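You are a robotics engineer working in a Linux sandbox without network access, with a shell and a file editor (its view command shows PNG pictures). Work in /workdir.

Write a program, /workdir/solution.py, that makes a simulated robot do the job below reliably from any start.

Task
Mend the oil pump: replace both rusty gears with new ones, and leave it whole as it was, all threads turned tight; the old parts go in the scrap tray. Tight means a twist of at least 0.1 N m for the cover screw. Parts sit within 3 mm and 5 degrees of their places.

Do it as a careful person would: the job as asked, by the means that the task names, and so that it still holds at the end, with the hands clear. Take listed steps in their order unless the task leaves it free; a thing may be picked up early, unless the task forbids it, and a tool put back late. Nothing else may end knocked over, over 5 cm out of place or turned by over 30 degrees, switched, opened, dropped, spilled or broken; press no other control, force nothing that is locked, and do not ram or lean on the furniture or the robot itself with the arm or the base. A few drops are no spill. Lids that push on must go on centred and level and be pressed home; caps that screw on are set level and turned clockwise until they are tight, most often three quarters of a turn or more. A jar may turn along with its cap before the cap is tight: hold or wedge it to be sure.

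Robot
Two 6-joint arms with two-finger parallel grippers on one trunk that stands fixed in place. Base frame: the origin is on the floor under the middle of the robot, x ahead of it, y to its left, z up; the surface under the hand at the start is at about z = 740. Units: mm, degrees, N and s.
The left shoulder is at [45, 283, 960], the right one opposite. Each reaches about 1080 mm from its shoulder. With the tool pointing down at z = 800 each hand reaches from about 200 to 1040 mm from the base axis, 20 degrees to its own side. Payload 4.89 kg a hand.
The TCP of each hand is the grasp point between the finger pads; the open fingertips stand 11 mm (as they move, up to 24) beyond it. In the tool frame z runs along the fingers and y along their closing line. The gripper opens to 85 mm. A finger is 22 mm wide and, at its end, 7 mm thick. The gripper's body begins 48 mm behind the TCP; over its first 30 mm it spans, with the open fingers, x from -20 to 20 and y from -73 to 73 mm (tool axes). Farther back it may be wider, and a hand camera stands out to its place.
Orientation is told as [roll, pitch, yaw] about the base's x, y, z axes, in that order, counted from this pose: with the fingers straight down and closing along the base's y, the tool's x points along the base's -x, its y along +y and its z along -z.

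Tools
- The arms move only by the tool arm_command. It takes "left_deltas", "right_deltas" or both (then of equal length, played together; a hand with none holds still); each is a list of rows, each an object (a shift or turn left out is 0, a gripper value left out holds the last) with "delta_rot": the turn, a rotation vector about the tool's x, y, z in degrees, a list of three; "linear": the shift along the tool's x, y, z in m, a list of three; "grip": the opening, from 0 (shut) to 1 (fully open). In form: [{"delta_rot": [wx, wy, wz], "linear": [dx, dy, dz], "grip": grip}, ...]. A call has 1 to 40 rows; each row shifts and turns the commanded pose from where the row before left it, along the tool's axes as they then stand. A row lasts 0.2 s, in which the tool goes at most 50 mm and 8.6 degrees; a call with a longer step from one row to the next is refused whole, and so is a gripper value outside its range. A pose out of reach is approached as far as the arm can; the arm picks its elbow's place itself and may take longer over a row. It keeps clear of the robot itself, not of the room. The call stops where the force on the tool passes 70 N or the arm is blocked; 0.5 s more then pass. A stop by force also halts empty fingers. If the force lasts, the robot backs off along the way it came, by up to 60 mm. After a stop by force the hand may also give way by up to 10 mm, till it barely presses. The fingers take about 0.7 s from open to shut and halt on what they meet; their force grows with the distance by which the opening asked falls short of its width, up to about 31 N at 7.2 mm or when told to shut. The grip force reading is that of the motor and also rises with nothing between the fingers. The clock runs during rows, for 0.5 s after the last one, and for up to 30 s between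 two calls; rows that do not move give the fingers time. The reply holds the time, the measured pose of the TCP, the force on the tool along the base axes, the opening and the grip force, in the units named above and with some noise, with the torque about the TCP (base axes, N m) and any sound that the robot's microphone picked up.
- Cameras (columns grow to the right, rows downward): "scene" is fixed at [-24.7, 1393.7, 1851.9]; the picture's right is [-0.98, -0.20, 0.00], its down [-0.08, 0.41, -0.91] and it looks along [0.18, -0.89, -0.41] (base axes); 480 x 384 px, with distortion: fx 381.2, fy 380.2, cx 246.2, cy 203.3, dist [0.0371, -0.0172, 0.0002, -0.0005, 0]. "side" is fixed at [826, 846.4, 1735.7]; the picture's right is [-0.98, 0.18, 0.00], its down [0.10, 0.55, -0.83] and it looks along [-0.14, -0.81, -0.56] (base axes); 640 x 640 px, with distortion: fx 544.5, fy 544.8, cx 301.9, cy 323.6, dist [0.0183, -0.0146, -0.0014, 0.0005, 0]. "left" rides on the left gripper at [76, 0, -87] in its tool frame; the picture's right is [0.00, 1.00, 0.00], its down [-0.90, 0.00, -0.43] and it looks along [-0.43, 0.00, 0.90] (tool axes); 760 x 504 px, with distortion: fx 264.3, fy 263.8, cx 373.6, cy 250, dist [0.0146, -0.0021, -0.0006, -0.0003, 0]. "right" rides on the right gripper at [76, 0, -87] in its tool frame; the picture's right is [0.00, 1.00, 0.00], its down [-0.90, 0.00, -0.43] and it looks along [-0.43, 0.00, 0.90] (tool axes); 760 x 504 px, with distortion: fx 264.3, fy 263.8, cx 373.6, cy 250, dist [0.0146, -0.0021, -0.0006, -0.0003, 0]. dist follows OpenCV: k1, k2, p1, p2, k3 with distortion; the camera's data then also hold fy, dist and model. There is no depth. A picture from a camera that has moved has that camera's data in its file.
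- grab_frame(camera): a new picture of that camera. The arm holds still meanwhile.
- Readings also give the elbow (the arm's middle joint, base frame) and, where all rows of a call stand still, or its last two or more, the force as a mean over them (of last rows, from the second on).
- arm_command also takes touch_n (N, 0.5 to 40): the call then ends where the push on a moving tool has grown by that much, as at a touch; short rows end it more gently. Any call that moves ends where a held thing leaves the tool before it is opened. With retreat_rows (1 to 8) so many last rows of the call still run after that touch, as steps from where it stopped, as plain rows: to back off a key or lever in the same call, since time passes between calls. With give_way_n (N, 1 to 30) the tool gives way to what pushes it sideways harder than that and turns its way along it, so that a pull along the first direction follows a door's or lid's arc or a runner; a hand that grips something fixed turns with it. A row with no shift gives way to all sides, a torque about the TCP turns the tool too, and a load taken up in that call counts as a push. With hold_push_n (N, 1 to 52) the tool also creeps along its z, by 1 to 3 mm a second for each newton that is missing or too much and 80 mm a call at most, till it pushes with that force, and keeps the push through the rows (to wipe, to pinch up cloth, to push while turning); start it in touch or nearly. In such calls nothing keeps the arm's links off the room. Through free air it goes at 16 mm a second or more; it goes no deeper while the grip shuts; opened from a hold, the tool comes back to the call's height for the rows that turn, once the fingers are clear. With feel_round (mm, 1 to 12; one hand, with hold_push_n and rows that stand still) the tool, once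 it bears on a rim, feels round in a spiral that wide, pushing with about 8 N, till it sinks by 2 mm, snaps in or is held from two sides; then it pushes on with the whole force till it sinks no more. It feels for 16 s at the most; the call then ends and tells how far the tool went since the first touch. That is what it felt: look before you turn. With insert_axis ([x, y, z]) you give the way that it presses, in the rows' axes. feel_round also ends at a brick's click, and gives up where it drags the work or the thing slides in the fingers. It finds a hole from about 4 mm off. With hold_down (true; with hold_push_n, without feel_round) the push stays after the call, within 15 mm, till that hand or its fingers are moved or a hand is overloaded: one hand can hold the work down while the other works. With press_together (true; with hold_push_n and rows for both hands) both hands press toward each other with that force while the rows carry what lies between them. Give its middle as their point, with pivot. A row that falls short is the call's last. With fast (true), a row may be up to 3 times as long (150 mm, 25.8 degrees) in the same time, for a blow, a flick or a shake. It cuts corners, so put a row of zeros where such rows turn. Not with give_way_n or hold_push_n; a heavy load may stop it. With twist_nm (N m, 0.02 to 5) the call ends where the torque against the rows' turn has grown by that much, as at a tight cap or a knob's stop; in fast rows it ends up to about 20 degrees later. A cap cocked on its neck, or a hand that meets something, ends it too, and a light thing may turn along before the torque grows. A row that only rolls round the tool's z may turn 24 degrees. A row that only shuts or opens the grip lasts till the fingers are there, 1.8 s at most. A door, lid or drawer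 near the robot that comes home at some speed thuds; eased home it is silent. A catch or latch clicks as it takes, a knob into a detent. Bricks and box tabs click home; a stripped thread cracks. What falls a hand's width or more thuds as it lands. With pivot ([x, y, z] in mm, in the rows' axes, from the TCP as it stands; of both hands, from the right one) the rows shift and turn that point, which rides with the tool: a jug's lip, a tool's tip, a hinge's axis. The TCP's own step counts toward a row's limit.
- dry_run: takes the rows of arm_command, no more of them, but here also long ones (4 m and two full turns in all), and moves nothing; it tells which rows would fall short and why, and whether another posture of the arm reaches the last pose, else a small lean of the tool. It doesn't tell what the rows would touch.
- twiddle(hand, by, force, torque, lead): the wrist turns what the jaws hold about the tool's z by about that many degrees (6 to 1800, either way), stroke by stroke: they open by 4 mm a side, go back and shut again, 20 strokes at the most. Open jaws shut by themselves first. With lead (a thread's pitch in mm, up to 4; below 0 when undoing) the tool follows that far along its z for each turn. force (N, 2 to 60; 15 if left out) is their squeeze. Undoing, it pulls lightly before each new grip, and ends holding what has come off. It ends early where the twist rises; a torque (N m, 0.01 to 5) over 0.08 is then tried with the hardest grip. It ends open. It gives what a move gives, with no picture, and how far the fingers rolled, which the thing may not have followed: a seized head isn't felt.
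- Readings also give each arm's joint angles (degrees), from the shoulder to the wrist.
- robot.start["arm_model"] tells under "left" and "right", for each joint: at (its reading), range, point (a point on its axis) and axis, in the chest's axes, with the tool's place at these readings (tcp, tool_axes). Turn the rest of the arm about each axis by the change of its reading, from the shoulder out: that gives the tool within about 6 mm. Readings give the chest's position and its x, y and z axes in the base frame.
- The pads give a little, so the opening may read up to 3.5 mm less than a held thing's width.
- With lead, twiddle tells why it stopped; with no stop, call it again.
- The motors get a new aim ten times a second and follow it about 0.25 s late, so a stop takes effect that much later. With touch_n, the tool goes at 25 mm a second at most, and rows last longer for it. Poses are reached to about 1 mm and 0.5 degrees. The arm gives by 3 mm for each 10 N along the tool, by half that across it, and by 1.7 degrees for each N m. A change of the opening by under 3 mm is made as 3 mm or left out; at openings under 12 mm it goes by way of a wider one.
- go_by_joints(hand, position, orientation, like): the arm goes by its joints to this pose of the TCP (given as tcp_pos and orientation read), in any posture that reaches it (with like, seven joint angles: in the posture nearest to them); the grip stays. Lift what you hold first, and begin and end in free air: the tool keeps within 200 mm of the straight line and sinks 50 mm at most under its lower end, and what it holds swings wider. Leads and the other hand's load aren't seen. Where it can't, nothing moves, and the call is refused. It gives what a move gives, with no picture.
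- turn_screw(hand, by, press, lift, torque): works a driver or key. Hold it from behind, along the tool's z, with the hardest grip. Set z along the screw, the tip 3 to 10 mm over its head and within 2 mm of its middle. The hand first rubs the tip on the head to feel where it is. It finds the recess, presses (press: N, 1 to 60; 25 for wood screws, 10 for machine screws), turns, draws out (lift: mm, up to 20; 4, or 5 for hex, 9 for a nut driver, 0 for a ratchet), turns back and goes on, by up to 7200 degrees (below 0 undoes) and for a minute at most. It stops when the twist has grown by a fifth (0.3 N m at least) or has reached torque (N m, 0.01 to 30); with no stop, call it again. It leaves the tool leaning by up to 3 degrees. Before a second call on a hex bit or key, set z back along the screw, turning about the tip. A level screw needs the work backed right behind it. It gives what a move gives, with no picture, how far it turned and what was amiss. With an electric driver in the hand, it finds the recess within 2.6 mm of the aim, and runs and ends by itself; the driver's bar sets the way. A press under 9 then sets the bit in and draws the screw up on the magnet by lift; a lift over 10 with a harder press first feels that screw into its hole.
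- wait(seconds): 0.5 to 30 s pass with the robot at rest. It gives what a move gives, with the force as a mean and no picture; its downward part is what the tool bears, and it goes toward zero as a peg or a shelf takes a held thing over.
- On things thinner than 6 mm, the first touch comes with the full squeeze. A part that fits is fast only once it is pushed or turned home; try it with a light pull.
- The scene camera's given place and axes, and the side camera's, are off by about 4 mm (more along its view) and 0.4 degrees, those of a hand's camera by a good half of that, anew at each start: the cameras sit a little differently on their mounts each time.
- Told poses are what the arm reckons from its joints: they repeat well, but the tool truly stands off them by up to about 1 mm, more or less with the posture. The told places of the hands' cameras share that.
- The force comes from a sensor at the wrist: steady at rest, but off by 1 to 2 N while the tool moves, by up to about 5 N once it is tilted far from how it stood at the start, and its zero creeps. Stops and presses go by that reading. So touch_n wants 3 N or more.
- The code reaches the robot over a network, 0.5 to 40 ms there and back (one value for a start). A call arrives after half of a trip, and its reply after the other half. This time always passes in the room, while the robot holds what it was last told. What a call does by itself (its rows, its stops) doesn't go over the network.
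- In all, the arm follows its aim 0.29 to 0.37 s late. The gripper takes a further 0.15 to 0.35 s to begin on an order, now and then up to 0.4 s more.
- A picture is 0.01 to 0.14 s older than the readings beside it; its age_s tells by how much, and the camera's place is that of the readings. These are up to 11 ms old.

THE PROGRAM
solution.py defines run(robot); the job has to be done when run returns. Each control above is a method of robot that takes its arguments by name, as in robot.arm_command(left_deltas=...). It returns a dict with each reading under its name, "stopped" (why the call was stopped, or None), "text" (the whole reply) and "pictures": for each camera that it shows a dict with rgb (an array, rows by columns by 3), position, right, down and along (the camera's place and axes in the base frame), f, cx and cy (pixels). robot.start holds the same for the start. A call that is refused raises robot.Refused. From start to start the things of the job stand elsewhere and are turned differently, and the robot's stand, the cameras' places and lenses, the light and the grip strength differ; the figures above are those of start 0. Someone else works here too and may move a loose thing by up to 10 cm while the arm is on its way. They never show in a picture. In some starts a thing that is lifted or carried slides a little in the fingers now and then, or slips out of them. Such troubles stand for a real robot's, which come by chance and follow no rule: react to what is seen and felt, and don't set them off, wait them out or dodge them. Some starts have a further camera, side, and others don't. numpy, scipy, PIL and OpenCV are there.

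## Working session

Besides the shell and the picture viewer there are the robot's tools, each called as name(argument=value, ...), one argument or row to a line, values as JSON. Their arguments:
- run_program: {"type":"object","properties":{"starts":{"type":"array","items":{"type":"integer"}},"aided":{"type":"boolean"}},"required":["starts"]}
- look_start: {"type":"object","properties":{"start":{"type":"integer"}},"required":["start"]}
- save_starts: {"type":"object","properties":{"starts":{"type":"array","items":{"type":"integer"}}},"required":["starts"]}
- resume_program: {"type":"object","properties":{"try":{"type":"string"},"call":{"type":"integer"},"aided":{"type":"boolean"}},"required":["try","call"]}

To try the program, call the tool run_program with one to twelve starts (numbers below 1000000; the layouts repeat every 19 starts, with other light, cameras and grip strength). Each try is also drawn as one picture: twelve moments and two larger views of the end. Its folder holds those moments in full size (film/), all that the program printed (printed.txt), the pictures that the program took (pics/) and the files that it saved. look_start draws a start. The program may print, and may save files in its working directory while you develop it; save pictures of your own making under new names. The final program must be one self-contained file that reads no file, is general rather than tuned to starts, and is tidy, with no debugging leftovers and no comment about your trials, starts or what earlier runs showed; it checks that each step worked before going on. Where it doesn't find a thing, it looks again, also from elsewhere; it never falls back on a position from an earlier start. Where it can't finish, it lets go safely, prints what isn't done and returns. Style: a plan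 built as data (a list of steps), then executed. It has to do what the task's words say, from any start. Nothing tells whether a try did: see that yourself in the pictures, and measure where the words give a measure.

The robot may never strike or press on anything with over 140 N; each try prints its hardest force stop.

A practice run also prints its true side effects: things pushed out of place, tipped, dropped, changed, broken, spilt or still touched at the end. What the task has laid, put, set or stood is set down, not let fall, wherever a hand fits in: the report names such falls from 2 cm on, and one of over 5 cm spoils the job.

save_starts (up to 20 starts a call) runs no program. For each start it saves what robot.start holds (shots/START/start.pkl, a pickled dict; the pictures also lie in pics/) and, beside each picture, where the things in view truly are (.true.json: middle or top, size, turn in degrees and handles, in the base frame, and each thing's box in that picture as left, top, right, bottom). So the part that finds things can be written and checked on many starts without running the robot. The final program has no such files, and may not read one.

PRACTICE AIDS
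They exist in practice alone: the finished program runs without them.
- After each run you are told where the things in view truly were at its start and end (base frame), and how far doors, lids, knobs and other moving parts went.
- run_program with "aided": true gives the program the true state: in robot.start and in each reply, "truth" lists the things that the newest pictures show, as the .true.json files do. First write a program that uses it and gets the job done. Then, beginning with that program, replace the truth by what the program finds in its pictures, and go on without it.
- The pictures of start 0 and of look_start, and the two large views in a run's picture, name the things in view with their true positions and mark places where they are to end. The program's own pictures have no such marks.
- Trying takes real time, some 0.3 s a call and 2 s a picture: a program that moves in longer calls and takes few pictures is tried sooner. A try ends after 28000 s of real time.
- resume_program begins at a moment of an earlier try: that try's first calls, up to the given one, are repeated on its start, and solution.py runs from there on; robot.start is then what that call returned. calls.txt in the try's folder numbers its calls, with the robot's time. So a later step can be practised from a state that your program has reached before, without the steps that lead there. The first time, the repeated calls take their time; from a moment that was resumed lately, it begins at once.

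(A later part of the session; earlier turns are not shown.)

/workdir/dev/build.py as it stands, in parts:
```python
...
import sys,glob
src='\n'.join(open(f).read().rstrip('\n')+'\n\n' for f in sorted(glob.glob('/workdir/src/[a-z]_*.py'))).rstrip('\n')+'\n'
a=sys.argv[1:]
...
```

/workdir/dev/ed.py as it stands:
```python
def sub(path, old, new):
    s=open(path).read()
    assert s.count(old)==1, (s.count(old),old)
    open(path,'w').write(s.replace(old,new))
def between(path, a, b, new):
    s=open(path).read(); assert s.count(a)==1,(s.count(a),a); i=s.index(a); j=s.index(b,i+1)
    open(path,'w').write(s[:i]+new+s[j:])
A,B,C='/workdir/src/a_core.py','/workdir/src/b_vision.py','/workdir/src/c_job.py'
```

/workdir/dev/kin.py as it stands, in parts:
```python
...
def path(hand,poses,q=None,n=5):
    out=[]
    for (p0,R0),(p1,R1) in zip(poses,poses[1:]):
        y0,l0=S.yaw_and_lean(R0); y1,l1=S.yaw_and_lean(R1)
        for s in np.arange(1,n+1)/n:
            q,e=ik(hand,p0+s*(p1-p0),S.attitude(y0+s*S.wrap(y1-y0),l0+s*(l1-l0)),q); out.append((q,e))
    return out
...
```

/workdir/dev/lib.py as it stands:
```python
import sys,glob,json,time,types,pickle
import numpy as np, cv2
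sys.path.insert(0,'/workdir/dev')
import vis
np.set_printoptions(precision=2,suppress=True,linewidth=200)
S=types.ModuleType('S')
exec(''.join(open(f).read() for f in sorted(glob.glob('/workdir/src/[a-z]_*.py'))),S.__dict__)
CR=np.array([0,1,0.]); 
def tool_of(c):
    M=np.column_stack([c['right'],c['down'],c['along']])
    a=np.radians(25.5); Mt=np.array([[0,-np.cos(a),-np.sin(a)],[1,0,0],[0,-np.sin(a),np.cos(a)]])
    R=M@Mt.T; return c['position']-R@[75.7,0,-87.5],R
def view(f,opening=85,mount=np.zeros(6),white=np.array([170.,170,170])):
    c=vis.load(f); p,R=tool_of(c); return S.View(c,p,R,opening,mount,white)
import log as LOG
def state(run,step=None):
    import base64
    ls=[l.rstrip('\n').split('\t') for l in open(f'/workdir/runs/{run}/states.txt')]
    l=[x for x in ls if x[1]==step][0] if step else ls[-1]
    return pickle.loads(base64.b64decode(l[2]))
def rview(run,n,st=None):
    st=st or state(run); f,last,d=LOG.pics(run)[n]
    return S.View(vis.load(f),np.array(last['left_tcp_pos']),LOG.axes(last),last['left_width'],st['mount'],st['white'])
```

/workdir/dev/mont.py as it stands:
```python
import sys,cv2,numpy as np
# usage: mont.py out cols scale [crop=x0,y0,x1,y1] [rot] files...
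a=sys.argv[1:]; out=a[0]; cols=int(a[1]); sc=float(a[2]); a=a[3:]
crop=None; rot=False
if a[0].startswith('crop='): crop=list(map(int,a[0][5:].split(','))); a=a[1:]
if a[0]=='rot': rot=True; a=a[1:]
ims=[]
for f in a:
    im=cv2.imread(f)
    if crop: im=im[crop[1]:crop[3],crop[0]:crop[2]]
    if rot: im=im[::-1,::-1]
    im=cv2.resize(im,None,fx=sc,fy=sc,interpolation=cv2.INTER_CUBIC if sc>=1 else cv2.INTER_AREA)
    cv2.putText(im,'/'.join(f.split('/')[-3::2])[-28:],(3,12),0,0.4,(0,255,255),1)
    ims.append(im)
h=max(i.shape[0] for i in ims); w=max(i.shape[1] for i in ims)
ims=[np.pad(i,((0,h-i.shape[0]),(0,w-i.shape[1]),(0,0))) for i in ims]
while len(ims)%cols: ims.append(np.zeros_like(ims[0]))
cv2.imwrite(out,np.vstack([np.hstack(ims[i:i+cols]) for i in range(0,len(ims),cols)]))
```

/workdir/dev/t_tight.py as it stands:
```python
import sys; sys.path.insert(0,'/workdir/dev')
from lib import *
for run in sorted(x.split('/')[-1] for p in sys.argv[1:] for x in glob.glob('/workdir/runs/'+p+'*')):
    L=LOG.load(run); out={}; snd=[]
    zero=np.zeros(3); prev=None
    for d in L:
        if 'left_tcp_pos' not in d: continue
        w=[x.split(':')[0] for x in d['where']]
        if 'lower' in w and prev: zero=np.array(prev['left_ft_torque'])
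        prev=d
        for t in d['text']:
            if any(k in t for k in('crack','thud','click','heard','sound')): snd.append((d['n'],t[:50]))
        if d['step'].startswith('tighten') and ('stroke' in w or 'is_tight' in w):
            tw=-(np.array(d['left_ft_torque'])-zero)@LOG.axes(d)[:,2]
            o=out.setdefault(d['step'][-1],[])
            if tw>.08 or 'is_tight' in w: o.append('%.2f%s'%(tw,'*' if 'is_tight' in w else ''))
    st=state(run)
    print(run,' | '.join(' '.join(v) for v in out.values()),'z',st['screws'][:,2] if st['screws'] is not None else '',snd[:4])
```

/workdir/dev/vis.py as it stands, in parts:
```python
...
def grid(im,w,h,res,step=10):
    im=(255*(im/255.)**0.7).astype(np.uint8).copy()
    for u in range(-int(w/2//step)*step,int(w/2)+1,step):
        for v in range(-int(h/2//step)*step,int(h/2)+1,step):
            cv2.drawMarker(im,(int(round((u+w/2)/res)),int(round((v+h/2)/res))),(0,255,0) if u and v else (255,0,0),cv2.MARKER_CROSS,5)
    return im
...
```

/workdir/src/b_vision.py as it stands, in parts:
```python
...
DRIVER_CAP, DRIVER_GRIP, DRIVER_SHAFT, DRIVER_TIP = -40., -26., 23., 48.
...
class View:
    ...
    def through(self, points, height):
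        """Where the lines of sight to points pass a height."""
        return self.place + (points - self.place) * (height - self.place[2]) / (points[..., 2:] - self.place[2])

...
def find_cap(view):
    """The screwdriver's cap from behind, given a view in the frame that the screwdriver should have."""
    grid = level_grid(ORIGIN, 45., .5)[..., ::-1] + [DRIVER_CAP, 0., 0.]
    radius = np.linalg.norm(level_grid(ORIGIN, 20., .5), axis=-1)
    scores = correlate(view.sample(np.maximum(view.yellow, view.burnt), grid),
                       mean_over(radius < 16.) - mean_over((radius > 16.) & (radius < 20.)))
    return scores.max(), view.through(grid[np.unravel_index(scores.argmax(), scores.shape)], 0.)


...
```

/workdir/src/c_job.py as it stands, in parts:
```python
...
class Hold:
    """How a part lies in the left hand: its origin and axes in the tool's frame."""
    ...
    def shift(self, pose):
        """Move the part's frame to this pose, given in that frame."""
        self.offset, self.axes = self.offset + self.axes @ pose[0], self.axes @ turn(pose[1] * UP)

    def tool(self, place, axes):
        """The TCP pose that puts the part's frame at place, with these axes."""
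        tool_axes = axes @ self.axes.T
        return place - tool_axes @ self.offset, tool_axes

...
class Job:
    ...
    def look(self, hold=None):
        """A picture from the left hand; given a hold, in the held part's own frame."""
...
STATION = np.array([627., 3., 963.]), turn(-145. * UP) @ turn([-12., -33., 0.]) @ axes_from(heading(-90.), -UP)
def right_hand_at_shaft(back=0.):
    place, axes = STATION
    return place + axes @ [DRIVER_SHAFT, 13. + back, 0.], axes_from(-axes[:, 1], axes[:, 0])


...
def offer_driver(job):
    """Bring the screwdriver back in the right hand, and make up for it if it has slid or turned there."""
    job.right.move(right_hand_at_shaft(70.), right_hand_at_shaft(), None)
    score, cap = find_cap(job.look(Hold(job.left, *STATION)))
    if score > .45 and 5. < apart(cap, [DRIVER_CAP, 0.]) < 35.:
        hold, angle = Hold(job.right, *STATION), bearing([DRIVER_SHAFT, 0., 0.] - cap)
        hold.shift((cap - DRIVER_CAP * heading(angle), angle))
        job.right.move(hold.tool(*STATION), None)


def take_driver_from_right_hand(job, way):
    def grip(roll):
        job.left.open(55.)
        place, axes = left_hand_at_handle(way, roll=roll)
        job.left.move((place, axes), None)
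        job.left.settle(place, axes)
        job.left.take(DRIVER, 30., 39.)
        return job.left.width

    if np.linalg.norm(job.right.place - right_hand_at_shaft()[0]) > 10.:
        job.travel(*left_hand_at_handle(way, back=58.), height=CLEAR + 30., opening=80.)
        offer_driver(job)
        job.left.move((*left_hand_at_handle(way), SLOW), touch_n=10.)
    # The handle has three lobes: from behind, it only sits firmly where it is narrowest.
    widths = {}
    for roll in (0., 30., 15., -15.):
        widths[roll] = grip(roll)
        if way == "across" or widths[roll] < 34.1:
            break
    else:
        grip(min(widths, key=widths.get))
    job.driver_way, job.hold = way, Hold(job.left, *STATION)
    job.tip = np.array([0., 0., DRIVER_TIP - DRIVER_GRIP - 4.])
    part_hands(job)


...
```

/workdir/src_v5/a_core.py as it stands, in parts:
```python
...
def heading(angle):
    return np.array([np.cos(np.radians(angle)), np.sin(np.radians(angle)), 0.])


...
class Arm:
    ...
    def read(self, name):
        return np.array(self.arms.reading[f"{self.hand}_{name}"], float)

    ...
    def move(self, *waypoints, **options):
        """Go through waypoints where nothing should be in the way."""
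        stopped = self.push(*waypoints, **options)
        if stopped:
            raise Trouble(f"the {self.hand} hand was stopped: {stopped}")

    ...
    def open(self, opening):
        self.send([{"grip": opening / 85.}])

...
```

```bash
cd /workdir && for s in runs/042_start5*; do echo "$s: $(grep find_cap $s/notes.txt | sed 's/find_cap//' | tr '\n' '|')"; done; python3 dev/t_tight.py 042; python3 - <<'EOF'
import json
L=[json.loads(l) for l in open('/workdir/runs/042_start503/log.jsonl')]
last=None
for d in L:
    g=[(t[0],[round(x) for x in t[1]]) for t in d['truth'] if 'new gear' in t[0]]
    if len(g)==2: last=(d['n'],d['step'],g)
print(last)
EOF
```

```text
runs/042_start500: 258  0.556863 [-43.98  -0.95   0.  ]|
runs/042_start501: 277  0.5201976 [-42.37   1.52   0.  ]|
runs/042_start502: 240  0.52739686 [-33.15  -2.11   0.  ]|286  0.4851463 [-46.01   0.95   0.  ]|
runs/042_start503: 248  0.53332853 [-40.   -2.5   0. ]|
runs/042_start504: 243  0.5267515 [-35.6   -2.55   0.  ]|
runs/042_start505: 408  0.51731044 [-35.78  -1.12   0.  ]|
runs/042_start506: 233  0.55153704 [-40.85  -2.96   0.  ]|
runs/042_start507: 240  0.6017436 [-38.32  -4.52   0.  ]|
runs/042_start508: 250  0.50889415 [-33.88  -3.07   0.  ]|
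runs/042_start509: 247  0.49716586 [-47.02   1.4    0.  ]|
runs/042_start510: 238  0.49718606 [-44.89   1.8    0.  ]|
runs/042_start511: 239  0.5570762 [-36.58  -2.66   0.  ]|
042_start500 0.22* | 0.04* 0.40* | 0.05* 0.40* z [807.1 806.8 806.8] []
042_start501 0.02* 0.39* | 0.29* | 0.03* 0.37* z [806.8 806.9 806.7] []
042_start502 0.07* 0.39* | 0.22* | 0.04* 0.34* z [806.9 807.  807. ] []
042_start503 0.04* 0.33* | 0.02* 0.40* | 0.01* 0.32* z [806.8 806.7 806.9] []
042_start504 0.36 | 0.27* | 0.01* 0.36* z [807.  807.  806.8] []
042_start505 0.50 | 0.52 | 0.57 z [806.6 807.  806.9] []
042_start506 0.51 | 0.27* | 0.27* z [807.  807.1 807. ] []
042_start507 0.54 | 0.01* 0.39* | -0.00* 0.39* z [806.7 806.9 806.8] []
042_start508 0.52 | 0.02* 0.36* | 0.55 z [806.4 807.  806.9] []
042_start509 0.38 | 0.49 | 0.49 z [806.8 806.9 806.6] []
042_start510 0.24* | 0.54 | 0.52 z [806.7 807.2 807. ] []
042_start511 0.03* 0.37* | 0.02* 0.37* | 0.02* 0.40* z [806.7 807.  806.8] []
(385, 'draw the hands back', [('new gear', [810, -24, 784]), ('new gear', [788, -46, 784])])
```

```bash
cd /workdir && python3 - <<'EOF'
import json
L=[json.loads(l) for l in open('/workdir/runs/042_start505/log.jsonl')]
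prev=None
for d in L:
    if 180<=d['n']<=400:
        g=[([round(x) for x in t[1]],round(t[2]),round(t[3])) for t in d['truth'] if 'new gear' in t[0]]
        w=[x.split(':')[0] for x in d['where'][:4]]
        key=(tuple(w[:3]))
        if key!=prev or (d['call']=='grab_frame' and 260<d['n']<320):
            print(d['n'],d['call'][:4],'>'.join(d['where'][1:5]),g)
        prev=key
EOF
awk '$1>=186 && $1<=400' runs/042_start505/notes.txt | cut -c1-130 | head -90
```

```text
180 grab look_at:745>look:720 [([719, 66, 768], -166, 0), ([1043, 87, 768], -140, 0)]
181 arm_ pick_up_new_gear:1360>seek:1357>seek:821>sightings:817 [([719, 66, 768], -166, 0), ([1043, 87, 768], -140, 0)]
185 arm_ pick_up_new_gear:1364>pick:760>approach:750>push:243 [([719, 66, 768], -166, 0), ([1043, 87, 768], -140, 0)]
187 arm_ pick_up_new_gear:1365>lift:766>move:247>push:243 [([719, 67, 819], -165, 1), ([1043, 87, 768], -140, 0)]
188 arm_ insert_gear:1372>travel:735>move:247>push:243 [([717, 145, 762], -148, 130), ([1043, 87, 768], -140, 0)]
189 arm_ push:243>send:227 [([717, 145, 762], -149, 130), ([1043, 87, 768], -140, 0)]
190 arm_ look_at:744>aim:741>travel:735>move:247 [([717, 145, 762], -149, 130), ([1043, 87, 768], -140, 0)]
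191 grab look_at:745>look:720 [([717, 145, 762], -149, 130), ([1043, 87, 768], -140, 0)]
192 arm_ pick_up_new_gear:1360>seek:1357>seek:821>sightings:817 [([717, 145, 762], -149, 130), ([1043, 87, 768], -140, 0)]
212 arm_ pick_up_new_gear:1364>pick:760>approach:750>push:243 [([717, 145, 762], -149, 130), ([1043, 87, 768], -140, 0)]
214 arm_ pick_up_new_gear:1365>lift:766>move:247>push:243 [([717, 145, 762], -149, 130), ([1043, 87, 818], -140, 0)]
215 arm_ insert_gear:1372>travel:735>move:247>push:243 [([717, 145, 762], -149, 130), ([774, -61, 833], -135, 0)]
216 arm_ insert_gear:1373>approach:750>push:243>send:227 [([717, 145, 762], -149, 130), ([774, -60, 815], -135, 0)]
217 arm_ insert_gear:1374>feel_for_hole:782>hover:779>move:247 [([717, 145, 762], -149, 130), ([774, -60, 811], -135, 0)]
219 arm_ insert_gear:1375>lower:771>push:243>send:227 [([717, 145, 762], -149, 130), ([774, -60, 784], -135, 0)]
220 arm_ insert_gear:1378>open:257>send:227 [([717, 145, 762], -149, 130), ([774, -60, 784], -135, 0)]
221 arm_ insert_gear:1379>move:247>push:243>send:227 [([717, 145, 762], -149, 130), ([774, -60, 784], -135, 0)]
222 grab look:720 [([717, 145, 762], -149, 130), ([774, -60, 784], -135, 0)]
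223 arm_ look_at:744>aim:741>travel:735>move:247 [([717, 145, 762], -149, 130), ([774, -60, 784], -135, 0)]
224 grab look_at:745>look:720 [([717, 145, 762], -149, 130), ([774, -60, 784], -135, 0)]
225 arm_ pick_up_new_gear:1360>seek:1357>seek:821>sightings:817 [([717, 145, 762], -149, 130), ([774, -60, 784], -135, 0)]
249 arm_ pick_up_new_gear:1362>stand_gear_up:1334>seek:1332>seek:821 [([717, 145, 762], -149, 130), ([774, -60, 784], -135, 0)]
262 grab pick_up_new_gear:1362>stand_gear_up:1334>seek:1332>seek:821 [([717, 145, 762], -149, 130), ([774, -60, 784], -135, 0)]
264 grab pick_up_new_gear:1362>stand_gear_up:1334>seek:1332>seek:824 [([717, 145, 762], -149, 130), ([774, -60, 784], -135, 0)]
266 grab pick_up_new_gear:1362>stand_gear_up:1335>free_spot:840>look_at:745 [([717, 145, 762], -149, 130), ([774, -60, 784], -135, 0)]
268 grab pick_up_new_gear:1362>stand_gear_up:1335>free_spot:840>look_at:745 [([717, 145, 762], -149, 130), ([774, -60, 784], -135, 0)]
270 grab pick_up_new_gear:1362>stand_gear_up:1335>free_spot:840>look_at:745 [([717, 145, 762], -149, 130), ([774, -60, 784], -135, 0)]
272 grab pick_up_new_gear:1362>stand_gear_up:1335>free_spot:840>look_at:745 [([717, 145, 762], -149, 130), ([774, -60, 784], -135, 0)]
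274 grab pick_up_new_gear:1362>stand_gear_up:1336>seek:1332>seek:824 [([717, 145, 762], -149, 130), ([774, -60, 784], -135, 0)]
285 grab pick_up_new_gear:1362>stand_gear_up:1338>seek:1332>seek:824 [([800, 123, 762], -72, 131), ([774, -60, 784], -135, 0)]
295 arm_ pick_up_new_gear:1363>seek:1357>seek:821>sightings:817 [([803, 119, 757], 45, 90), ([774, -60, 784], -135, 0)]
296 grab pick_up_new_gear:1363>seek:1357>seek:821>sightings:817 [([803, 119, 757], 45, 90), ([774, -60, 784], -135, 0)]
298 grab pick_up_new_gear:1363>seek:1357>seek:821>sightings:817 [([803, 119, 757], 45, 90), ([774, -60, 784], -135, 0)]
300 grab pick_up_new_gear:1363>seek:1357>seek:821>sightings:817 [([803, 119, 757], 45, 90), ([774, -60, 784], -135, 0)]
302 grab pick_up_new_gear:1363>seek:1357>seek:821>sightings:817 [([803, 119, 757], 45, 90), ([774, -60, 784], -135, 0)]
304 grab pick_up_new_gear:1363>seek:1357>seek:821>sightings:817 [([803, 119, 757], 45, 90), ([774, -60, 784], -135, 0)]
306 grab pick_up_new_gear:1363>seek:1357>seek:821>sightings:817 [([803, 119, 757], 45, 90), ([774, -60, 784], -135, 0)]
308 grab pick_up_new_gear:1363>seek:1357>seek:821>sightings:817 [([803, 119, 757], 45, 90), ([774, -60, 784], -135, 0)]
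310 grab pick_up_new_gear:1363>seek:1357>seek:821>sightings:817 [([803, 119, 757], 45, 90), ([774, -60, 784], -135, 0)]
312 grab pick_up_new_gear:1363>seek:1357>seek:821>sightings:817 [([803, 119, 757], 45, 90), ([774, -60, 784], -135, 0)]
314 grab pick_up_new_gear:1363>seek:1357>seek:821>sightings:817 [([803, 119, 757], 45, 90), ([774, -60, 784], -135, 0)]
315 arm_ push:243>send:227 [([803, 119, 757], 45, 90), ([774, -60, 784], -135, 0)]
316 arm_ look_at:744>aim:741>travel:735>move:247 [([803, 119, 757], 45, 90), ([774, -60, 784], -135, 0)]
317 grab look_at:745>look:720 [([803, 119, 757], 45, 90), ([774, -60, 784], -135, 0)]
318 arm_ pick_up_new_gear:1360>seek:1357>seek:821>sightings:817 [([803, 119, 757], 45, 90), ([774, -60, 784], -135, 0)]
319 grab pick_up_new_gear:1360>seek:1357>seek:821>sightings:817 [([803, 119, 757], 45, 90), ([774, -60, 784], -135, 0)]
338 arm_ pick_up_new_gear:1362>stand_gear_up:1334>seek:1332>seek:821 [([803, 119, 757], 45, 90), ([774, -60, 784], -135, 0)]
374 arm_ pick_up_new_gear:1363>seek:1357>seek:821>sightings:817 [([857, 179, 768], -26, 0), ([774, -60, 784], -135, 0)]
378 arm_ pick_up_new_gear:1364>pick:760>approach:750>push:243 [([857, 179, 768], -26, 0), ([774, -60, 784], -135, 0)]
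380 arm_ pick_up_new_gear:1365>lift:766>move:247>push:243 [([858, 179, 818], -27, 0), ([774, -60, 784], -135, 0)]
381 arm_ insert_gear:1372>travel:735>move:247>push:243 [([751, -82, 833], -9, 0), ([774, -60, 784], -135, 0)]
382 arm_ insert_gear:1373>approach:750>push:243>send:227 [([753, -82, 815], -9, 0), ([774, -60, 784], -135, 0)]
383 arm_ insert_gear:1374>feel_for_hole:782>hover:779>move:247 [([753, -82, 810], -9, 0), ([774, -60, 784], -135, 0)]
385 arm_ insert_gear:1375>lower:771>push:243>send:227 [([753, -82, 784], -8, 1), ([774, -60, 784], -135, 0)]
386 arm_ insert_gear:1378>open:257>send:227 [([753, -82, 784], -8, 0), ([774, -60, 784], -135, 0)]
387 arm_ insert_gear:1379>move:247>push:243>send:227 [([753, -82, 784], -8, 0), ([774, -60, 784], -135, 0)]
388 grab look:720 [([753, -82, 784], -8, 0), ([774, -60, 784], -135, 0)]
389 arm_ take_cover_off:1216>cover_on_pump:1189>hover_over_cover:1175>travel:735 [([753, -82, 784], -8, 0), ([774, -60, 784], -135, 0)]
391 arm_ take_cover_off:1223>find_the_cover:1197>seek:823><lambda>:1198 [([753, -82, 784], -8, 0), ([774, -60, 784], -135, 0)]
393 arm_ lift_cover:1203>travel:735>move:247>push:243 [([753, -82, 784], -8, 0), ([774, -60, 784], -135, 0)]
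394 arm_ lift_cover:1204>pick:760>approach:750>push:243 [([753, -82, 784], -8, 0), ([774, -60, 784], -135, 0)]
396 arm_ lift_cover:1205>push:243>send:227 [([753, -82, 784], -8, 0), ([774, -60, 784], -135, 0)]
397 arm_ lift_cover:1209>lift:766>move:247>push:243 [([753, -82, 784], -8, 0), ([774, -60, 784], -135, 0)]
398 arm_ travel:735>move:247>push:243>send:227 [([753, -82, 784], -8, 0), ([774, -60, 784], -135, 0)]
399 grab look:720 [([753, -82, 784], -8, 0), ([774, -60, 784], -135, 0)]
400 arm_ feel_for_hole:782>hover:779>move:247>push:243 [([753, -82, 784], -8, 0), ([774, -60, 784], -135, 0)]
188 TROUBLE fit new gear 1 a new gear slipped out of the left hand
191 measure_gear 0.00 None
195 measure_gear 0.34311914 (array([ 566.79, -328.84,  782.  ]), np.float32(-3.318776))
199 measure_gear 0.5970204 (array([709.71, 133.39, 782.  ]), np.float32(4.445829))
207 measure_gear 0.31693774 (array([623.54, -64.84, 782.  ]), np.float32(-4.2861395))
209 measure_gear 0.5155981 (array([1044.12,   85.87,  782.  ]), np.float32(5.504998))
211 measure_gear 0.71155363 (array([1043.87,   86.87,  782.  ]), np.float32(4.2158313))
222 measure_gear 0.82986784 (array([775.2 , -59.87, 798.  ]), np.float32(8.786364))
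224 measure_gear 0.00 None
228 measure_gear 0.31881535 (array([624.79, -60.59, 782.  ]), np.float32(-4.990062))
232 measure_gear 0.5811431 (array([709.96, 133.14, 782.  ]), np.float32(4.8617096))
236 measure_gear 0.32957378 (array([682.94, 121.79, 782.  ]), np.float32(11.347131))
240 measure_gear 0.31319496 (array([623.54, -64.34, 782.  ]), np.float32(-5.000266))
244 measure_gear 0.5656566 (array([709.46, 131.14, 782.  ]), np.float32(5.4670324))
250 find_lying_gear 0.45064196 (array([662.04, -31.42, 757.5 ]), np.float64(-170.0))
252 find_lying_gear 0.44795457 (array([701.49,  -6.29, 757.5 ]), np.float64(47.0))
254 find_lying_gear 0.5427657 (array([1122.87,  328.27,  757.5 ]), np.float64(47.0))
256 find_lying_gear 0.5183254 (array([1157.27,  355.27,  757.5 ]), np.float64(27.0))
258 find_lying_gear 0.50362194 (array([820.36,  27.29, 757.5 ]), np.float64(-39.0))
260 find_lying_gear 0.46383113 (array([830.56,  29.49, 757.5 ]), np.float64(-51.0))
262 find_lying_gear 0.5420591 (array([718.19, 145.79, 757.5 ]), np.float64(53.0))
264 find_lying_gear 0.62672865 (array([720.79, 148.39, 757.5 ]), np.float64(59.0))
274 find_lying_gear 0.63105077 (array([720.79, 148.99, 757.5 ]), np.float64(59.0))
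285 find_lying_gear 0.77782273 (array([797.71, 124.28, 757.5 ]), np.float64(134.0))
298 measure_gear 0.32980055 (array([ 566.79, -331.09,  782.  ]), np.float32(-8.966491))
302 measure_gear 0.34211653 (array([808.71, -56.61, 782.  ]), np.float32(2.2000706))
304 measure_gear 0.32004157 (array([682.69, 121.29, 782.  ]), np.float32(11.546295))
308 measure_gear 0.3129507 (array([623.54, -64.59, 782.  ]), np.float32(-4.924945))
314 TROUBLE fit new gear 2 a new gear was not found
317 measure_gear 0.00 None
321 measure_gear 0.32245594 (array([625.04, -60.84, 782.  ]), np.float32(-4.06375))
325 measure_gear 0.34593382 (array([809.21, -56.61, 782.  ]), np.float32(1.82931))
327 measure_gear 0.3301499 (array([681.94, 121.29, 782.  ]), np.float32(11.134594))
331 measure_gear 0.31374472 (array([624.04, -64.34, 782.  ]), np.float32(-4.153733))
339 find_lying_gear 0.91305107 (array([804.64, 117.38, 757.5 ]), np.float64(-46.0))
341 find_lying_gear 0.91027397 (array([806.04, 116.58, 757.5 ]), np.float64(-46.0))
353 find_lying_gear 0.90779227 (array([806.04, 116.58, 757.5 ]), np.float64(-46.0))
364 find_lying_gear 0.9182245 (array([857.51, 177.68, 757.5 ]), np.float64(136.0))
375 measure_gear 0.7525018 (array([856.39, 179.23, 782.  ]), np.float32(9.869825))
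377 measure_gear 0.71333987 (array([857.39, 178.73, 782.  ]), np.float32(9.491846))
388 measure_gear 0.8064371 (array([753.36, -81.55, 798.  ]), np.float32(-8.181604))
390 find_pump 0.28722453 (array([748.91, -72.72, 810.  ]), np.float64(-181.0))
392 find_cover 0.9421381 (array([669.51,  -9.12, 748.  ]), np.float64(-135.0))
399 fit_outline (array([ 0.04, -0.29,  0.  ]), np.float64(0.32360346673756324)) 0.98
```

```bash
cd /workdir && python3 - <<'EOF'
import json,sys,numpy as np,glob
src='\n'.join(open(f).read() for f in sorted(glob.glob('src/[a-z]_*.py')))
g={}; exec(src,g)
P,AX=g['STATION']
np.set_printoptions(precision=1,suppress=True)
for s in sorted(glob.glob('runs/042_start5*')):
    L={d['n']:d for d in map(json.loads,open(s+'/log.jsonl'))}
    for l in open(s+'/notes.txt'):
        if 'find_cap' in l:
            n=int(l.split()[0])
            out=[]
            for k in (n,n+1,n+2,n+3):
                t=[t for t in L[k]['truth'] if 'driver' in t[0]]
                out.append(str((np.array(t[0][1])-P)@AX)+' %.0f %.0f'%(t[0][2],t[0][3]) if t else '-')
            print(s[-3:],l.strip()[:60].replace('find_cap',''),'|',' | '.join(out[:2]))
EOF
python3 dev/show.py 3 0.7 042_start502:240 042_start509:247 042_start503:248; cat dev/show.py
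```

```text
500 258  0.556863 [-43.98  -0.95   0.  ] | [-0.  -1.5  3.9] -175 80 | [ 0.1 -0.9  3. ] -175 80
501 277  0.5201976 [-42.37   1.52   0.  ] | [-1.5  0.1  3.4] -175 79 | [-1.5  0.1  3.4] -175 79
502 240  0.52739686 [-33.15  -2.11   0.  ] | [-0.5 -0.8  5.4] -175 79 | [-7.8  1.   5.2] -177 79
502 286  0.4851463 [-46.01   0.95   0.  ] | [-2.9 -2.2  4.1] -176 79 | [ 2.7 -1.2  4.5] -175 80
503 248  0.53332853 [-40.   -2.5   0. ] | [ 0.5 -0.8  4.4] -173 79 | [ 0.8 -2.   3.7] -173 79
504 243  0.5267515 [-35.6   -2.55   0.  ] | [ 0.5 -0.8  4.4] -175 80 | [-4.7  0.6  4.3] -178 79
505 408  0.51731044 [-35.78  -1.12   0.  ] | [-0.2  0.3  3.7] -175 80 | [-0.2  0.3  3.7] -175 80
506 233  0.55153704 [-40.85  -2.96   0.  ] | [-0.  -1.5  3.9] -175 81 | [-0.  -1.5  3.9] -175 81
507 240  0.6017436 [-38.32  -4.52   0.  ] | [ 0.5 -3.1  5.3] -172 79 | [ 0.6 -2.5  4.5] -173 79
508 250  0.50889415 [-33.88  -3.07   0.  ] | [-0.5 -0.8  5.4] -174 80 | [-6.2 -0.1  4.8] -176 79
509 247  0.49716586 [-47.02   1.4    0.  ] | [-2.6 -1.2  2.4] -175 79 | [ 3.9 -2.4  2.7] -174 79
510 238  0.49718606 [-44.89   1.8    0.  ] | [-0.2  0.3  3.7] -176 79 | [ 4.2 -0.6  4. ] -174 80
511 239  0.5570762 [-36.58  -2.66   0.  ] | [-0.  -1.5  3.9] -175 79 | [ 0.1 -0.9  3. ] -175 79
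"""show.py cols scale [crop=..] RUN:n RUN:n ... -> /tmp/m.png ; n may be a function name"""
import sys,subprocess; sys.path.insert(0,'/workdir/dev')
import log
a=sys.argv[1:]; fs=[]
for x in a[2:]:
    if ':' in x:
        r,ns=x.split(':'); P=log.pics(r)
        for n in ns.split(','):
            fs+=[P[int(n)][0]] if n.isdigit() else [v[0] for k,v in P.items() if v[2]['where'][-2].startswith(n)]
    else: fs.append(x)
subprocess.run(['rm','-f','/tmp/m.png']); subprocess.run(['python3','/workdir/dev/mont.py','/tmp/m.png',a[0],a[1]]+fs)
```

View /tmp/m.png

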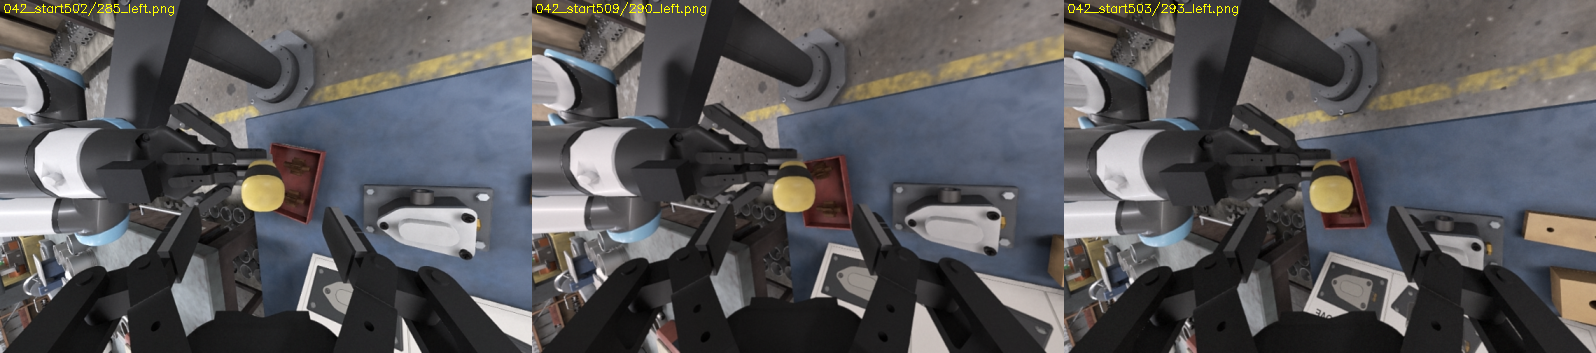

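```bash
cd /workdir && ls -d runs/039* runs/04[01]* && python3 - <<'EOF'
import json,sys,numpy as np,glob
src='\n'.join(open(f).read() for f in sorted(glob.glob('src/[a-z]_*.py')))
g={}; exec(src,g)
P,AX=g['STATION']
np.set_printoptions(precision=1,suppress=True)
for s in sorted(glob.glob('runs/041*')):
    L={d['n']:d for d in map(json.loads,open(s+'/log.jsonl'))}
    print(open(s+'/notes.txt').read()[:900])
    for k,d in list(L.items())[:16]:
        t=[t for t in d['truth'] if 'driver' in t[0]]
        print(k,d['call'][:4],'>'.join(x.split(':')[0] for x in d['where'][-4:-1]),str((np.array(t[0][1])-P)@AX)+' %.0f %.0f'%(t[0][2],t[0][3]) if t else '-')
EOF
cat dev/x_hand.py; python3 dev/show.py 2 1 $(basename $(ls -d runs/041*|head -1)):look,offer_driver 2>&1 | tail -3
```

```text
runs/039_start210
runs/040_start210
runs/041_start210
5 find_cap 0.8164615 [-30.91 -18.87   0.  ]
27 find_tip 0.7357389 [759.92  -1.05 824.9 ]
37 find_cap 0.5573304 [-39.27  -0.51   0.  ]
47 find_tip 0.73090374 [760.08  -2.32 824.9 ]

1 arm_ push [ 4.6 -5.8  4.3] -164 71
2 arm_ move>push [ 4.7 65.   3.7] -164 71
3 arm_ travel>move>push [ 4.7 65.   3.7] -164 71
4 arm_ offer_driver>move>push [ 4.6 -5.8  4.3] -165 71
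5 grab hold_driver>take_driver_from_right_hand>offer_driver [ 4.6 -5.8  4.3] -165 71
6 arm_ offer_driver>move>push [-3.2  1.2  3.8] -174 71
7 arm_ take_driver_from_right_hand>move>push [-3.7  0.6  3.3] -174 71
8 arm_ take_driver_from_right_hand>grip>open [-3.7  0.6  3.3] -174 71
9 arm_ grip>move>push [-3.7  0.6  3.3] -174 71
10 arm_ settle>move>push [-3.7  0.6  3.3] -174 71
11 arm_ take_driver_from_right_hand>grip>take [-3.7  0.6  3.3] -174 71
12 arm_ take_driver_from_right_hand>grip>open [-3.7  0.6  3.3] -174 71
13 arm_ grip>move>push [-3.7  0.6  3.3] -174 71
14 arm_ settle>move>push [-3.7  0.6  3.3] -174 71
15 arm_ take_driver_from_right_hand>grip>take [-3.7  0.6  3.3] -174 71
16 arm_ take_driver_from_right_hand>grip>open [-3.7  0.6  3.3] -174 71

def run(robot):
    global _spy
    _spy = robot = _Spy(robot)
    job = Job(robot); L, R = job.left, job.right
    R.taken, R.least = DRIVER, 3.
    job.pump, job.mount, job.white = (np.array([760.6466553509889, -2.225570578878198, 798.0]), -134.58367466946166), np.array([0.3125758982762526, 1.8791644937456522, -0.4841746481900982, -0.4091759727465845, -0.28655066332345225, -0.1264565523447063]), np.array([172.8603057861328, 172.2772674560547, 172.14584350585938])
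    L.push(left_hand_at_handle('along', back=58.), None, opening=80., loaded=True)
    R.move(right_hand_at_shaft(70.))
    hold_driver(job, 'along'); measure_tip(job); print(job.tip)
    free_left_hand(job); hold_driver(job, 'along'); measure_tip(job); print(job.tip)
```

```bash
cd /workdir && cat > /tmp/e.py <<'EOF'
import sys; sys.path.insert(0,'/workdir/dev')
from ed import *
sub(B,'''    """The screwdriver's cap from behind, given a view in the frame that the screwdriver should have."""
''','''    """How far the screwdriver's cap stands aside, given a view from behind in the frame that it should have."""
''')
sub(B,"""    return scores.max(), view.through(grid[np.unravel_index(scores.argmax(), scores.shape)], 0.)
""","""    return scores.max(), grid[np.unravel_index(scores.argmax(), scores.shape)][1]
""")
between(C,'''    """Bring the screwdriver back in the right hand''','''

def take_driver_from_right_hand''','''    """Bring the screwdriver back in the right hand, and make up for it if it has swung round there."""
    job.right.move(right_hand_at_shaft(70.), right_hand_at_shaft(), None)
    score, aside = find_cap(job.look(Hold(job.left, *STATION)))
    if score > .45 and 6. < abs(aside) < 35.:
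        hold, angle = Hold(job.right, *STATION), np.degrees(np.arcsin(aside / (DRIVER_CAP - DRIVER_SHAFT)))
        hold.shift((DRIVER_SHAFT * (heading(0.) - heading(angle)), angle))
        job.right.move(hold.tool(*STATION), None)
''')
EOF
python3 /tmp/e.py; for r in 039 040 041; do ls runs/${r}_start210; head -3 runs/${r}_start210/calls.txt | cut -c1-200; wc -l runs/${r}_start210/calls.txt;  done; sed -n 1,60p dev/log.py
```

```text
calls.txt
film
film.png
pics
printed.txt
solution.py
1 2.1 s arm_command
2 2.1 s grab_frame
3 9.2 s arm_command
251 runs/039_start210/calls.txt
calls.txt
film
film.png
pics
printed.txt
solution.py
1 2.1 s arm_command
2 2.1 s grab_frame
3 9.2 s arm_command
257 runs/040_start210/calls.txt
calls.txt
film
film.png
log.jsonl
notes.txt
pics
printed.txt
solution.py
1 2.1 s arm_command
2 2.1 s grab_frame
3 9.2 s arm_command
293 runs/041_start210/calls.txt
"""log.py RUN [n0 n1] : compact call log with the true in-hand poses"""
import sys,json,numpy as np
from scipy.spatial.transform import Rotation as Rot
np.set_printoptions(precision=1,suppress=True,linewidth=250)
def load(run): return [json.loads(l) for l in open(f'/workdir/runs/{run}/log.jsonl')]
def axes(d,h='left'): return Rot.from_euler('xyz',d[h+'_orientation'],degrees=True).as_matrix()@np.diag([-1.,1,-1])
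def short(n): return {'stubby screwdriver':'drv','pump cover':'cov','cover screw':'scr','rusty gear':'old','new gear':'new'}.get(n,n)
if __name__=='__main__':
    L=load(sys.argv[1]); a=[int(x) for x in sys.argv[2:4]] or [0,9999]; last=None
    notes={}
    try:
        for l in open(f'/workdir/runs/{sys.argv[1]}/notes.txt'):
            if l[0].isdigit(): k=int(l.split()[0]); notes.setdefault(k,[]).append(l.rstrip().split(' ',1)[1].replace('np.float64','').replace('array','').replace('  ',' '))
    except FileNotFoundError: pass
    for d in L:
        if 'left_tcp_pos' in d: last=d
        if not a[0]<=d['n']<=a[1]: continue
        w='>'.join(x.split(':')[0] for x in d['where'][-5:] if x.split(':')[0] not in ('send','push','move'))
        if 'left_tcp_pos' in d:
            p,R=np.array(d['left_tcp_pos']),axes(d)
            near=[f"{short(t[0])}{R.T@(t[1]-p)}y{t[2]:.0f}t{t[3]}" for t in d['truth'] if np.linalg.norm(t[1]-p)<60 and t[0]!='cover screw']
            print(d['n'],'%.0f'%d['t'],w[-34:],p,np.round(d['left_orientation']).astype(int),'F',np.array(d['left_ft_force']),'w',d['left_width'],d['right_width'],*near,(d.get('stopped') or '')[:90],*[t for t in d['text'] if any(k in t for k in ('leant','sound','heard','thud','click'))])
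        else: print(d['n'],'   pic',w[-30:])
        for x in notes.get(d['n'],[]): print('      #',x)
def pics(run):
    import glob
    fs=[f for f in sorted(glob.glob(f'/workdir/runs/{run}/pics/*.png'),key=lambda f:int(f.split('/')[-1].split('_')[0])) if not f.split('/')[-1].startswith('000')]
    L=load(run); out=[]; last=None
    g=[]
    for d in L:
        if 'left_tcp_pos' in d: last=d
        if d['call']=='grab_frame': g.append((d,last))
    fs=fs[-len(g):]
    return {d['n']:(f,last,d) for f,(d,last) in zip(fs,g)}
```

```bash
cd /workdir && wc -l runs/041_start210/log.jsonl && python3 dev/build.py exp dev/x_hand.py | grep -v -e "in top" -e unused; sed -n 243,250p runs/041_start210/calls.txt; sed -n 243,250p runs/032_start210/calls.txt
```

```text
47 runs/041_start210/log.jsonl
243 657.8 s arm_command
244 660.7 s arm_command
245 662.2 s arm_command
246 664.1 s arm_command
247 665.4 s arm_command
248 666.5 s arm_command
249 667.5 s arm_command
250 669.0 s arm_command
243 657.8 s arm_command
244 660.7 s arm_command
245 662.2 s arm_command
246 664.1 s arm_command
247 665.8 s arm_command
248 667.4 s arm_command
249 673.1 s arm_command
250 674.8 s arm_command
```

resume_program(
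  try="032_start210",
  call=246,
  aided=true,
)

```text
start 210: the program ran to its end; ended at 743 s after 49 calls; force stops 0; side effects: pump driver is still touched; picture: runs/043_start210/film.png
truly, at the start (base frame, mm): new gear middle [708.0, 43.0, 768.0], turned -159.0 degrees; new gear middle [978.0, 203.0, 768.0], turned 134.0 degrees; pump cover middle [761.0, -3.0, 810.0], turned -135.0 degrees; cover screw middle [773.0, 42.0, 800.0], turned -135.0 degrees; cover screw middle [805.0, 9.0, 800.0], turned -135.0 degrees; cover screw middle [733.0, -31.0, 800.0], turned -135.0 degrees; scrap tray top [631.0, -123.0, 744.0], turned -139.0 degrees; stubby screwdriver middle [837.0, 207.0, 756.0], turned -137.0 degrees; screw block middle [870.0, 156.0, 747.0], turned -135.0 degrees; gear block middle [923.0, 106.0, 755.0], turned -139.0 degrees; scrap tray middle [631.0, -123.0, 755.0], turned -139.0 degrees; precombustion cup middle [975.0, 369.0, 749.0], turned -75.0 degrees; leaflet middle [868.0, -171.0, 873.0], turned -136.0 degrees
truly, at the end (base frame, mm): pump cover middle [761.0, -3.0, 810.0], turned -135.0 degrees; cover screw middle [773.0, 42.0, 806.0], turned -146.0 degrees; cover screw middle [805.0, 9.0, 806.0], turned -60.0 degrees; cover screw middle [733.0, -31.0, 806.0], turned 125.0 degrees; rusty gear middle [617.0, -103.0, 761.0], turned -53.0 degrees; rusty gear middle [659.0, -140.0, 761.0], turned -47.0 degrees; scrap tray top [631.0, -123.0, 744.0], turned -139.0 degrees; stubby screwdriver middle [757.0, 1.0, 873.0], turned 140.0 degrees; leaflet middle [868.0, -171.0, 873.0], turned -136.0 degrees; scrap tray middle [631.0, -123.0, 755.0], turned -139.0 degrees; gear block middle [923.0, 106.0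, 755.0], turned -139.0 degrees; screw block middle [870.0, 156.0, 747.0], turned -135.0 degrees
[ 1.41 -3.06 74.59]
[ 2.45 -1.36 68.81]
```

```bash
cd /workdir && python3 - <<'EOF'
import json,sys,numpy as np,glob
src='\n'.join(open(f).read() for f in sorted(glob.glob('src/[a-z]_*.py')))
g={}; exec(src,g)
P,AX=g['STATION']
np.set_printoptions(precision=1,suppress=True)
for s in sorted(glob.glob('runs/043*')):
    L={d['n']:d for d in map(json.loads,open(s+'/log.jsonl'))}
    print(open(s+'/notes.txt').read()[:900])
    for k,d in list(L.items())[3:26]:
        t=[t for t in d['truth'] if 'driver' in t[0]]
        print(k,d['call'][:4],'>'.join(x.split(':')[0] for x in d['where'][-4:-1]),str((np.array(t[0][1])-P)@AX)+' %.0f %.0f'%(t[0][2],t[0][3]) if t else '-', d.get('left_width'))
EOF
cat runs/041_start210/printed.txt; python3 dev/log.py 042_start501 200 232 | cut -c1-230
```

```text
5 find_cap 0.8154909 -16.50
28 find_tip 0.76047516 [757.63  -2.91 824.8 ]
38 find_cap 0.52388054 -5.00
49 find_tip 0.7694905 [757.76  -1.45 824.6 ]

4 arm_ offer_driver>move>push [ 4.7 -5.2  3.5] -164 71 80.5
5 grab hold_driver>take_driver_from_right_hand>offer_driver [ 4.7 -5.2  3.5] -164 71 None
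6 arm_ offer_driver>move>push [ 3.4 -0.1  4.2] -172 71 80.5
7 arm_ take_driver_from_right_hand>move>push [ 4.2 -0.6  4. ] -172 71 80.5
8 arm_ take_driver_from_right_hand>grip>open [ 4.2 -0.6  4. ] -172 71 55.7
9 arm_ grip>move>push [ 4.2 -0.6  4. ] -172 71 55.7
10 arm_ take_driver_from_right_hand>grip>take [4.1 1.1 3.8] -172 71 36.3
11 arm_ take_driver_from_right_hand>grip>open [ 3.4 -0.1  4.2] -172 71 55.2
12 arm_ grip>move>push [ 3.4 -0.1  4.2] -172 71 55.2
13 arm_ settle>move>push [ 3.4 -0.1  4.2] -172 71 55.2
14 arm_ take_driver_from_right_hand>grip>take [4.  0.6 4.7] -172 71 36.1
15 arm_ take_driver_from_right_hand>grip>open [ 3.4 -0.1  4.2] -172 71 54.7
16 arm_ grip>move>push [ 3.4 -0.1  4.2] -172 71 54.7
17 arm_ settle>move>push [ 3.4 -0.1  4.2] -172 71 54.7
18 arm_ take_driver_from_right_hand>grip>take [4.1 1.1 3.8] -172 71 36.1
19 arm_ take_driver_from_right_hand>grip>open [ 3.4 -0.1  4.2] -172 71 54.7
20 arm_ grip>move>push [ 3.4 -0.1  4.2] -172 71 54.7
21 arm_ settle>move>push [ 3.4 -0.1  4.2] -172 71 54.7
22 arm_ take_driver_from_right_hand>grip>take [4.1 1.1 3.8] -173 71 33.6
23 arm_ take_driver_from_right_hand>part_hands>open [4.8 2.3 3.5] -173 71 33.6
24 arm_ part_hands>move>push [4.3 1.7 3. ] -173 71 33.6
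25 arm_ travel>move>push [  -3.9 -128.3  -85.6] 148 83 33.6
26 arm_ measure_tip>lower>push [   4.3 -133.7  -87.5] 147 83 33.6
[ 1.06  0.64 66.7 ]
[ 0.75 -0.53 69.6 ]
200 560 feel_for_hole>hover [736.6 -26.3 853.1] [   0   30 -152] F [-1.  -0.3 -1.5] w 12.0 5.6 new[-16.9   0.1  38.9]y9t0 
201 564 insert_gear>feel_for_hole>lower [735.9 -26.3 846.1] [   0   30 -152] F [-1.3 -0.5 -1.3] w 12.0 5.6 new[-17.1  -0.   38.8]y9t1 stopped in row 17 (left hand): the force on the tool changed by as much as was asked; the 
202 565 feel_for_hole>hover [735.3 -25.9 852.8] [   0   30 -151] F [-1.2 -0.6 -1.8] w 12.0 5.6 new[-17.   -0.7  38.5]y10t1 
203 569 insert_gear>feel_for_hole>lower [734.6 -26.1 845.9] [   0   30 -151] F [-0.2 -0.6  0.9] w 12.0 5.6 new[-17.6  -0.1  38.2]y10t1 stopped in row 15 (left hand): the force on the tool changed by as much as was asked; the 
204 570 feel_for_hole>hover [733.1 -26.8 852.5] [   0   31 -152] F [-1.2 -0.3 -1.5] w 12.0 5.6 new[-17.4   0.1  37.9]y9t0 
205 574 insert_gear>feel_for_hole>lower [734.3 -26.7 846.2] [   0   30 -152] F [-0.1 -0.4  1.4] w 12.0 5.6 new[-17.3  -0.6  38.8]y9t1 stopped in row 14 (left hand): the force on the tool changed by as much as was asked; the 
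206 575 feel_for_hole>hover [733.8 -28.8 852.5] [   0   30 -152] F [-1.2 -0.2 -1.3] w 12.0 5.6 new[-17.3  -0.9  38. ]y9t1 
207 578 insert_gear>feel_for_hole>lower [733.7 -28.2 846.2] [   0   30 -152] F [-1.2  0.3  0.9] w 12.0 5.6 new[-17.3  -0.1  38.8]y9t1 stopped in row 14 (left hand): the force on the tool changed by as much as was asked; the 
208 580 feel_for_hole>hover [735.5 -28.6 852.6] [   0   30 -151] F [-1.7 -0.5 -1.4] w 12.0 5.6 new[-17.2  -0.5  38.1]y10t1 
209 583 insert_gear>feel_for_hole>lower [735.9 -27.1 843. ] [   0   30 -152] F [-1.4  0.5 -1.4] w 12.0 5.6 new[-17.1   0.3  38.6]y10t1 stopped in row 17 (left hand): the force on the tool changed by as much as was asked; the 
210 585 feel_for_hole>hover [736.6 -29.1 853.8] [   0   30 -152] F [-1.2 -0.1 -1.7] w 12.0 5.6 new[-17.8  -0.3  38. ]y9t1 
211 587 fit_gear>insert_gear>lower [735.5 -28.6 846.6] [   0   31 -152] F [-1.3  0.8  1.4] w 12.0 5.6 new[-16.7  -0.2  38.5]y9t1 stopped in row 11 (left hand): the force on the tool changed by as much as was asked; the 
      # TROUBLE fit new gear 1 the gear did not go in
212 589 raise_left_hand [735.6 -29.3 913. ] [   0   30 -152] F [-1.2 -0.1 -1.6] w 12.0 5.6 new[-17.8  -0.5  38.3]y9t1 
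213 592 carry_to>travel [591.5 -22.9 854.2] [  0  30 172] F [-1.3 -0.2 -1. ] w 12.0 5.6 new[-17.4  -0.5  38.7]y-27t1 
214 593 carry_to>set_down>approach [591.9 -23.9 834.2] [  0  30 172] F [-1.1 -0.3 -0.4] w 12.0 5.6 new[-17.6  -0.5  38.6]y-27t1 
215 598 carry_to>set_down>lower [591.2 -23.8 809.4] [  0  30 172] F [-1.1 -0.2  0.9] w 12.0 5.6 new[-17.5  -0.3  37.7]y-27t1 stopped in row 22 (left hand): the force on the tool changed by as much as was asked; the 
216 600 put_back>carry_to>set_down>open [591.3 -23.9 809.5] [  0  30 172] F [-1.1  0.   0.7] w 36.1 5.6 new[-17.4  -0.3  37.9]y-27t0 
217 601 carry_to>set_down [591.3 -23.8 894.8] [  0  30 173] F [-1.3 -0.3 -0.3] w 36.1 5.6 
218 604 aim>travel [768.9 -54.2 892.7] [  0   0 -45] F [-1.1  0.4  0.3] w 36.1 5.6 
219    pic fit_gear>look_at>look
      # measure_gear 0.00 None
220 606 aim>travel [799.7  43.3 913. ] [  0   0 -45] F [-0.4 -0.3  0.6] w 36.1 5.6 
221    pic ek>seek>sightings>look_at>look
      # measure_gear 0.6929494 (([595.29, -24.05, 782. ]), np.float32(9.295166))
222 610 hover>travel [590.3 -23.7 859.3] [  0  30 172] F [-1.2 -0.1  0.5] w 40.0 5.6 
223    pic ick_up_new_gear>seek>seek>look
      # measure_gear 0.66904575 (([595.29, -24.55, 782. ]), np.float32(9.359348))
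224 613 pick_up_new_gear>pick>approach [590.9 -23.9 809.3] [  0  30 172] F [-1.2 -0.1  0.6] w 40.0 5.6 new[-17.1  -0.4  37.8]y-27t0 
225 614 it_gear>pick_up_new_gear>pick>take [591.  -23.9 809.3] [  0  30 172] F [-1.3  0.1  0.8] w 12.0 5.6 new[-17.1  -0.4  37.8]y-27t0 
226 616 pick_up_new_gear>lift [588.9 -23.2 858.8] [  0  30 172] F [-1.1 -0.1 -1.6] w 12.0 5.6 new[-17.2   0.3  38.3]y-26t0 
227 619 insert_gear>travel [735.4 -26.7 876.2] [   0   30 -152] F [-1.  -0.1 -1.2] w 12.0 5.6 new[-17.1  -0.   37.7]y9t0 
228 620 fit_gear>insert_gear>approach [735.6 -26.6 856.6] [   0   30 -152] F [-1.1 -0.1 -0.8] w 12.0 5.6 new[-16.5  -0.1  38.5]y9t0 
229 622 feel_for_hole>hover [735.7 -26.6 852.2] [   0   30 -152] F [-1.2 -0.3 -0.7] w 12.0 5.6 new[-16.5   0.5  38. ]y9t0 
230 626 insert_gear>feel_for_hole>lower [736.1 -26.6 840.5] [   0   30 -153] F [-1.3 -0.3 -0.3] w 12.0 5.6 new[-16.5  -0.3  38.4]y9t0 
231 630 fit_gear>insert_gear>lower [735.9 -26.5 825.3] [   0   30 -152] F [-1.2 -0.1  1.4] w 12.0 5.6 new[-17.3  -0.7  37.7]y9t0 stopped in row 16 (left hand): the force on the tool changed by as much as was asked; the 
232 631 fit_gear>insert_gear>open [735.9 -26.5 825.2] [   0   30 -152] F [-1.5 -0.2  0.8] w 26.0 5.6 new[-17.3  -0.7  37.6]y9t0 
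```

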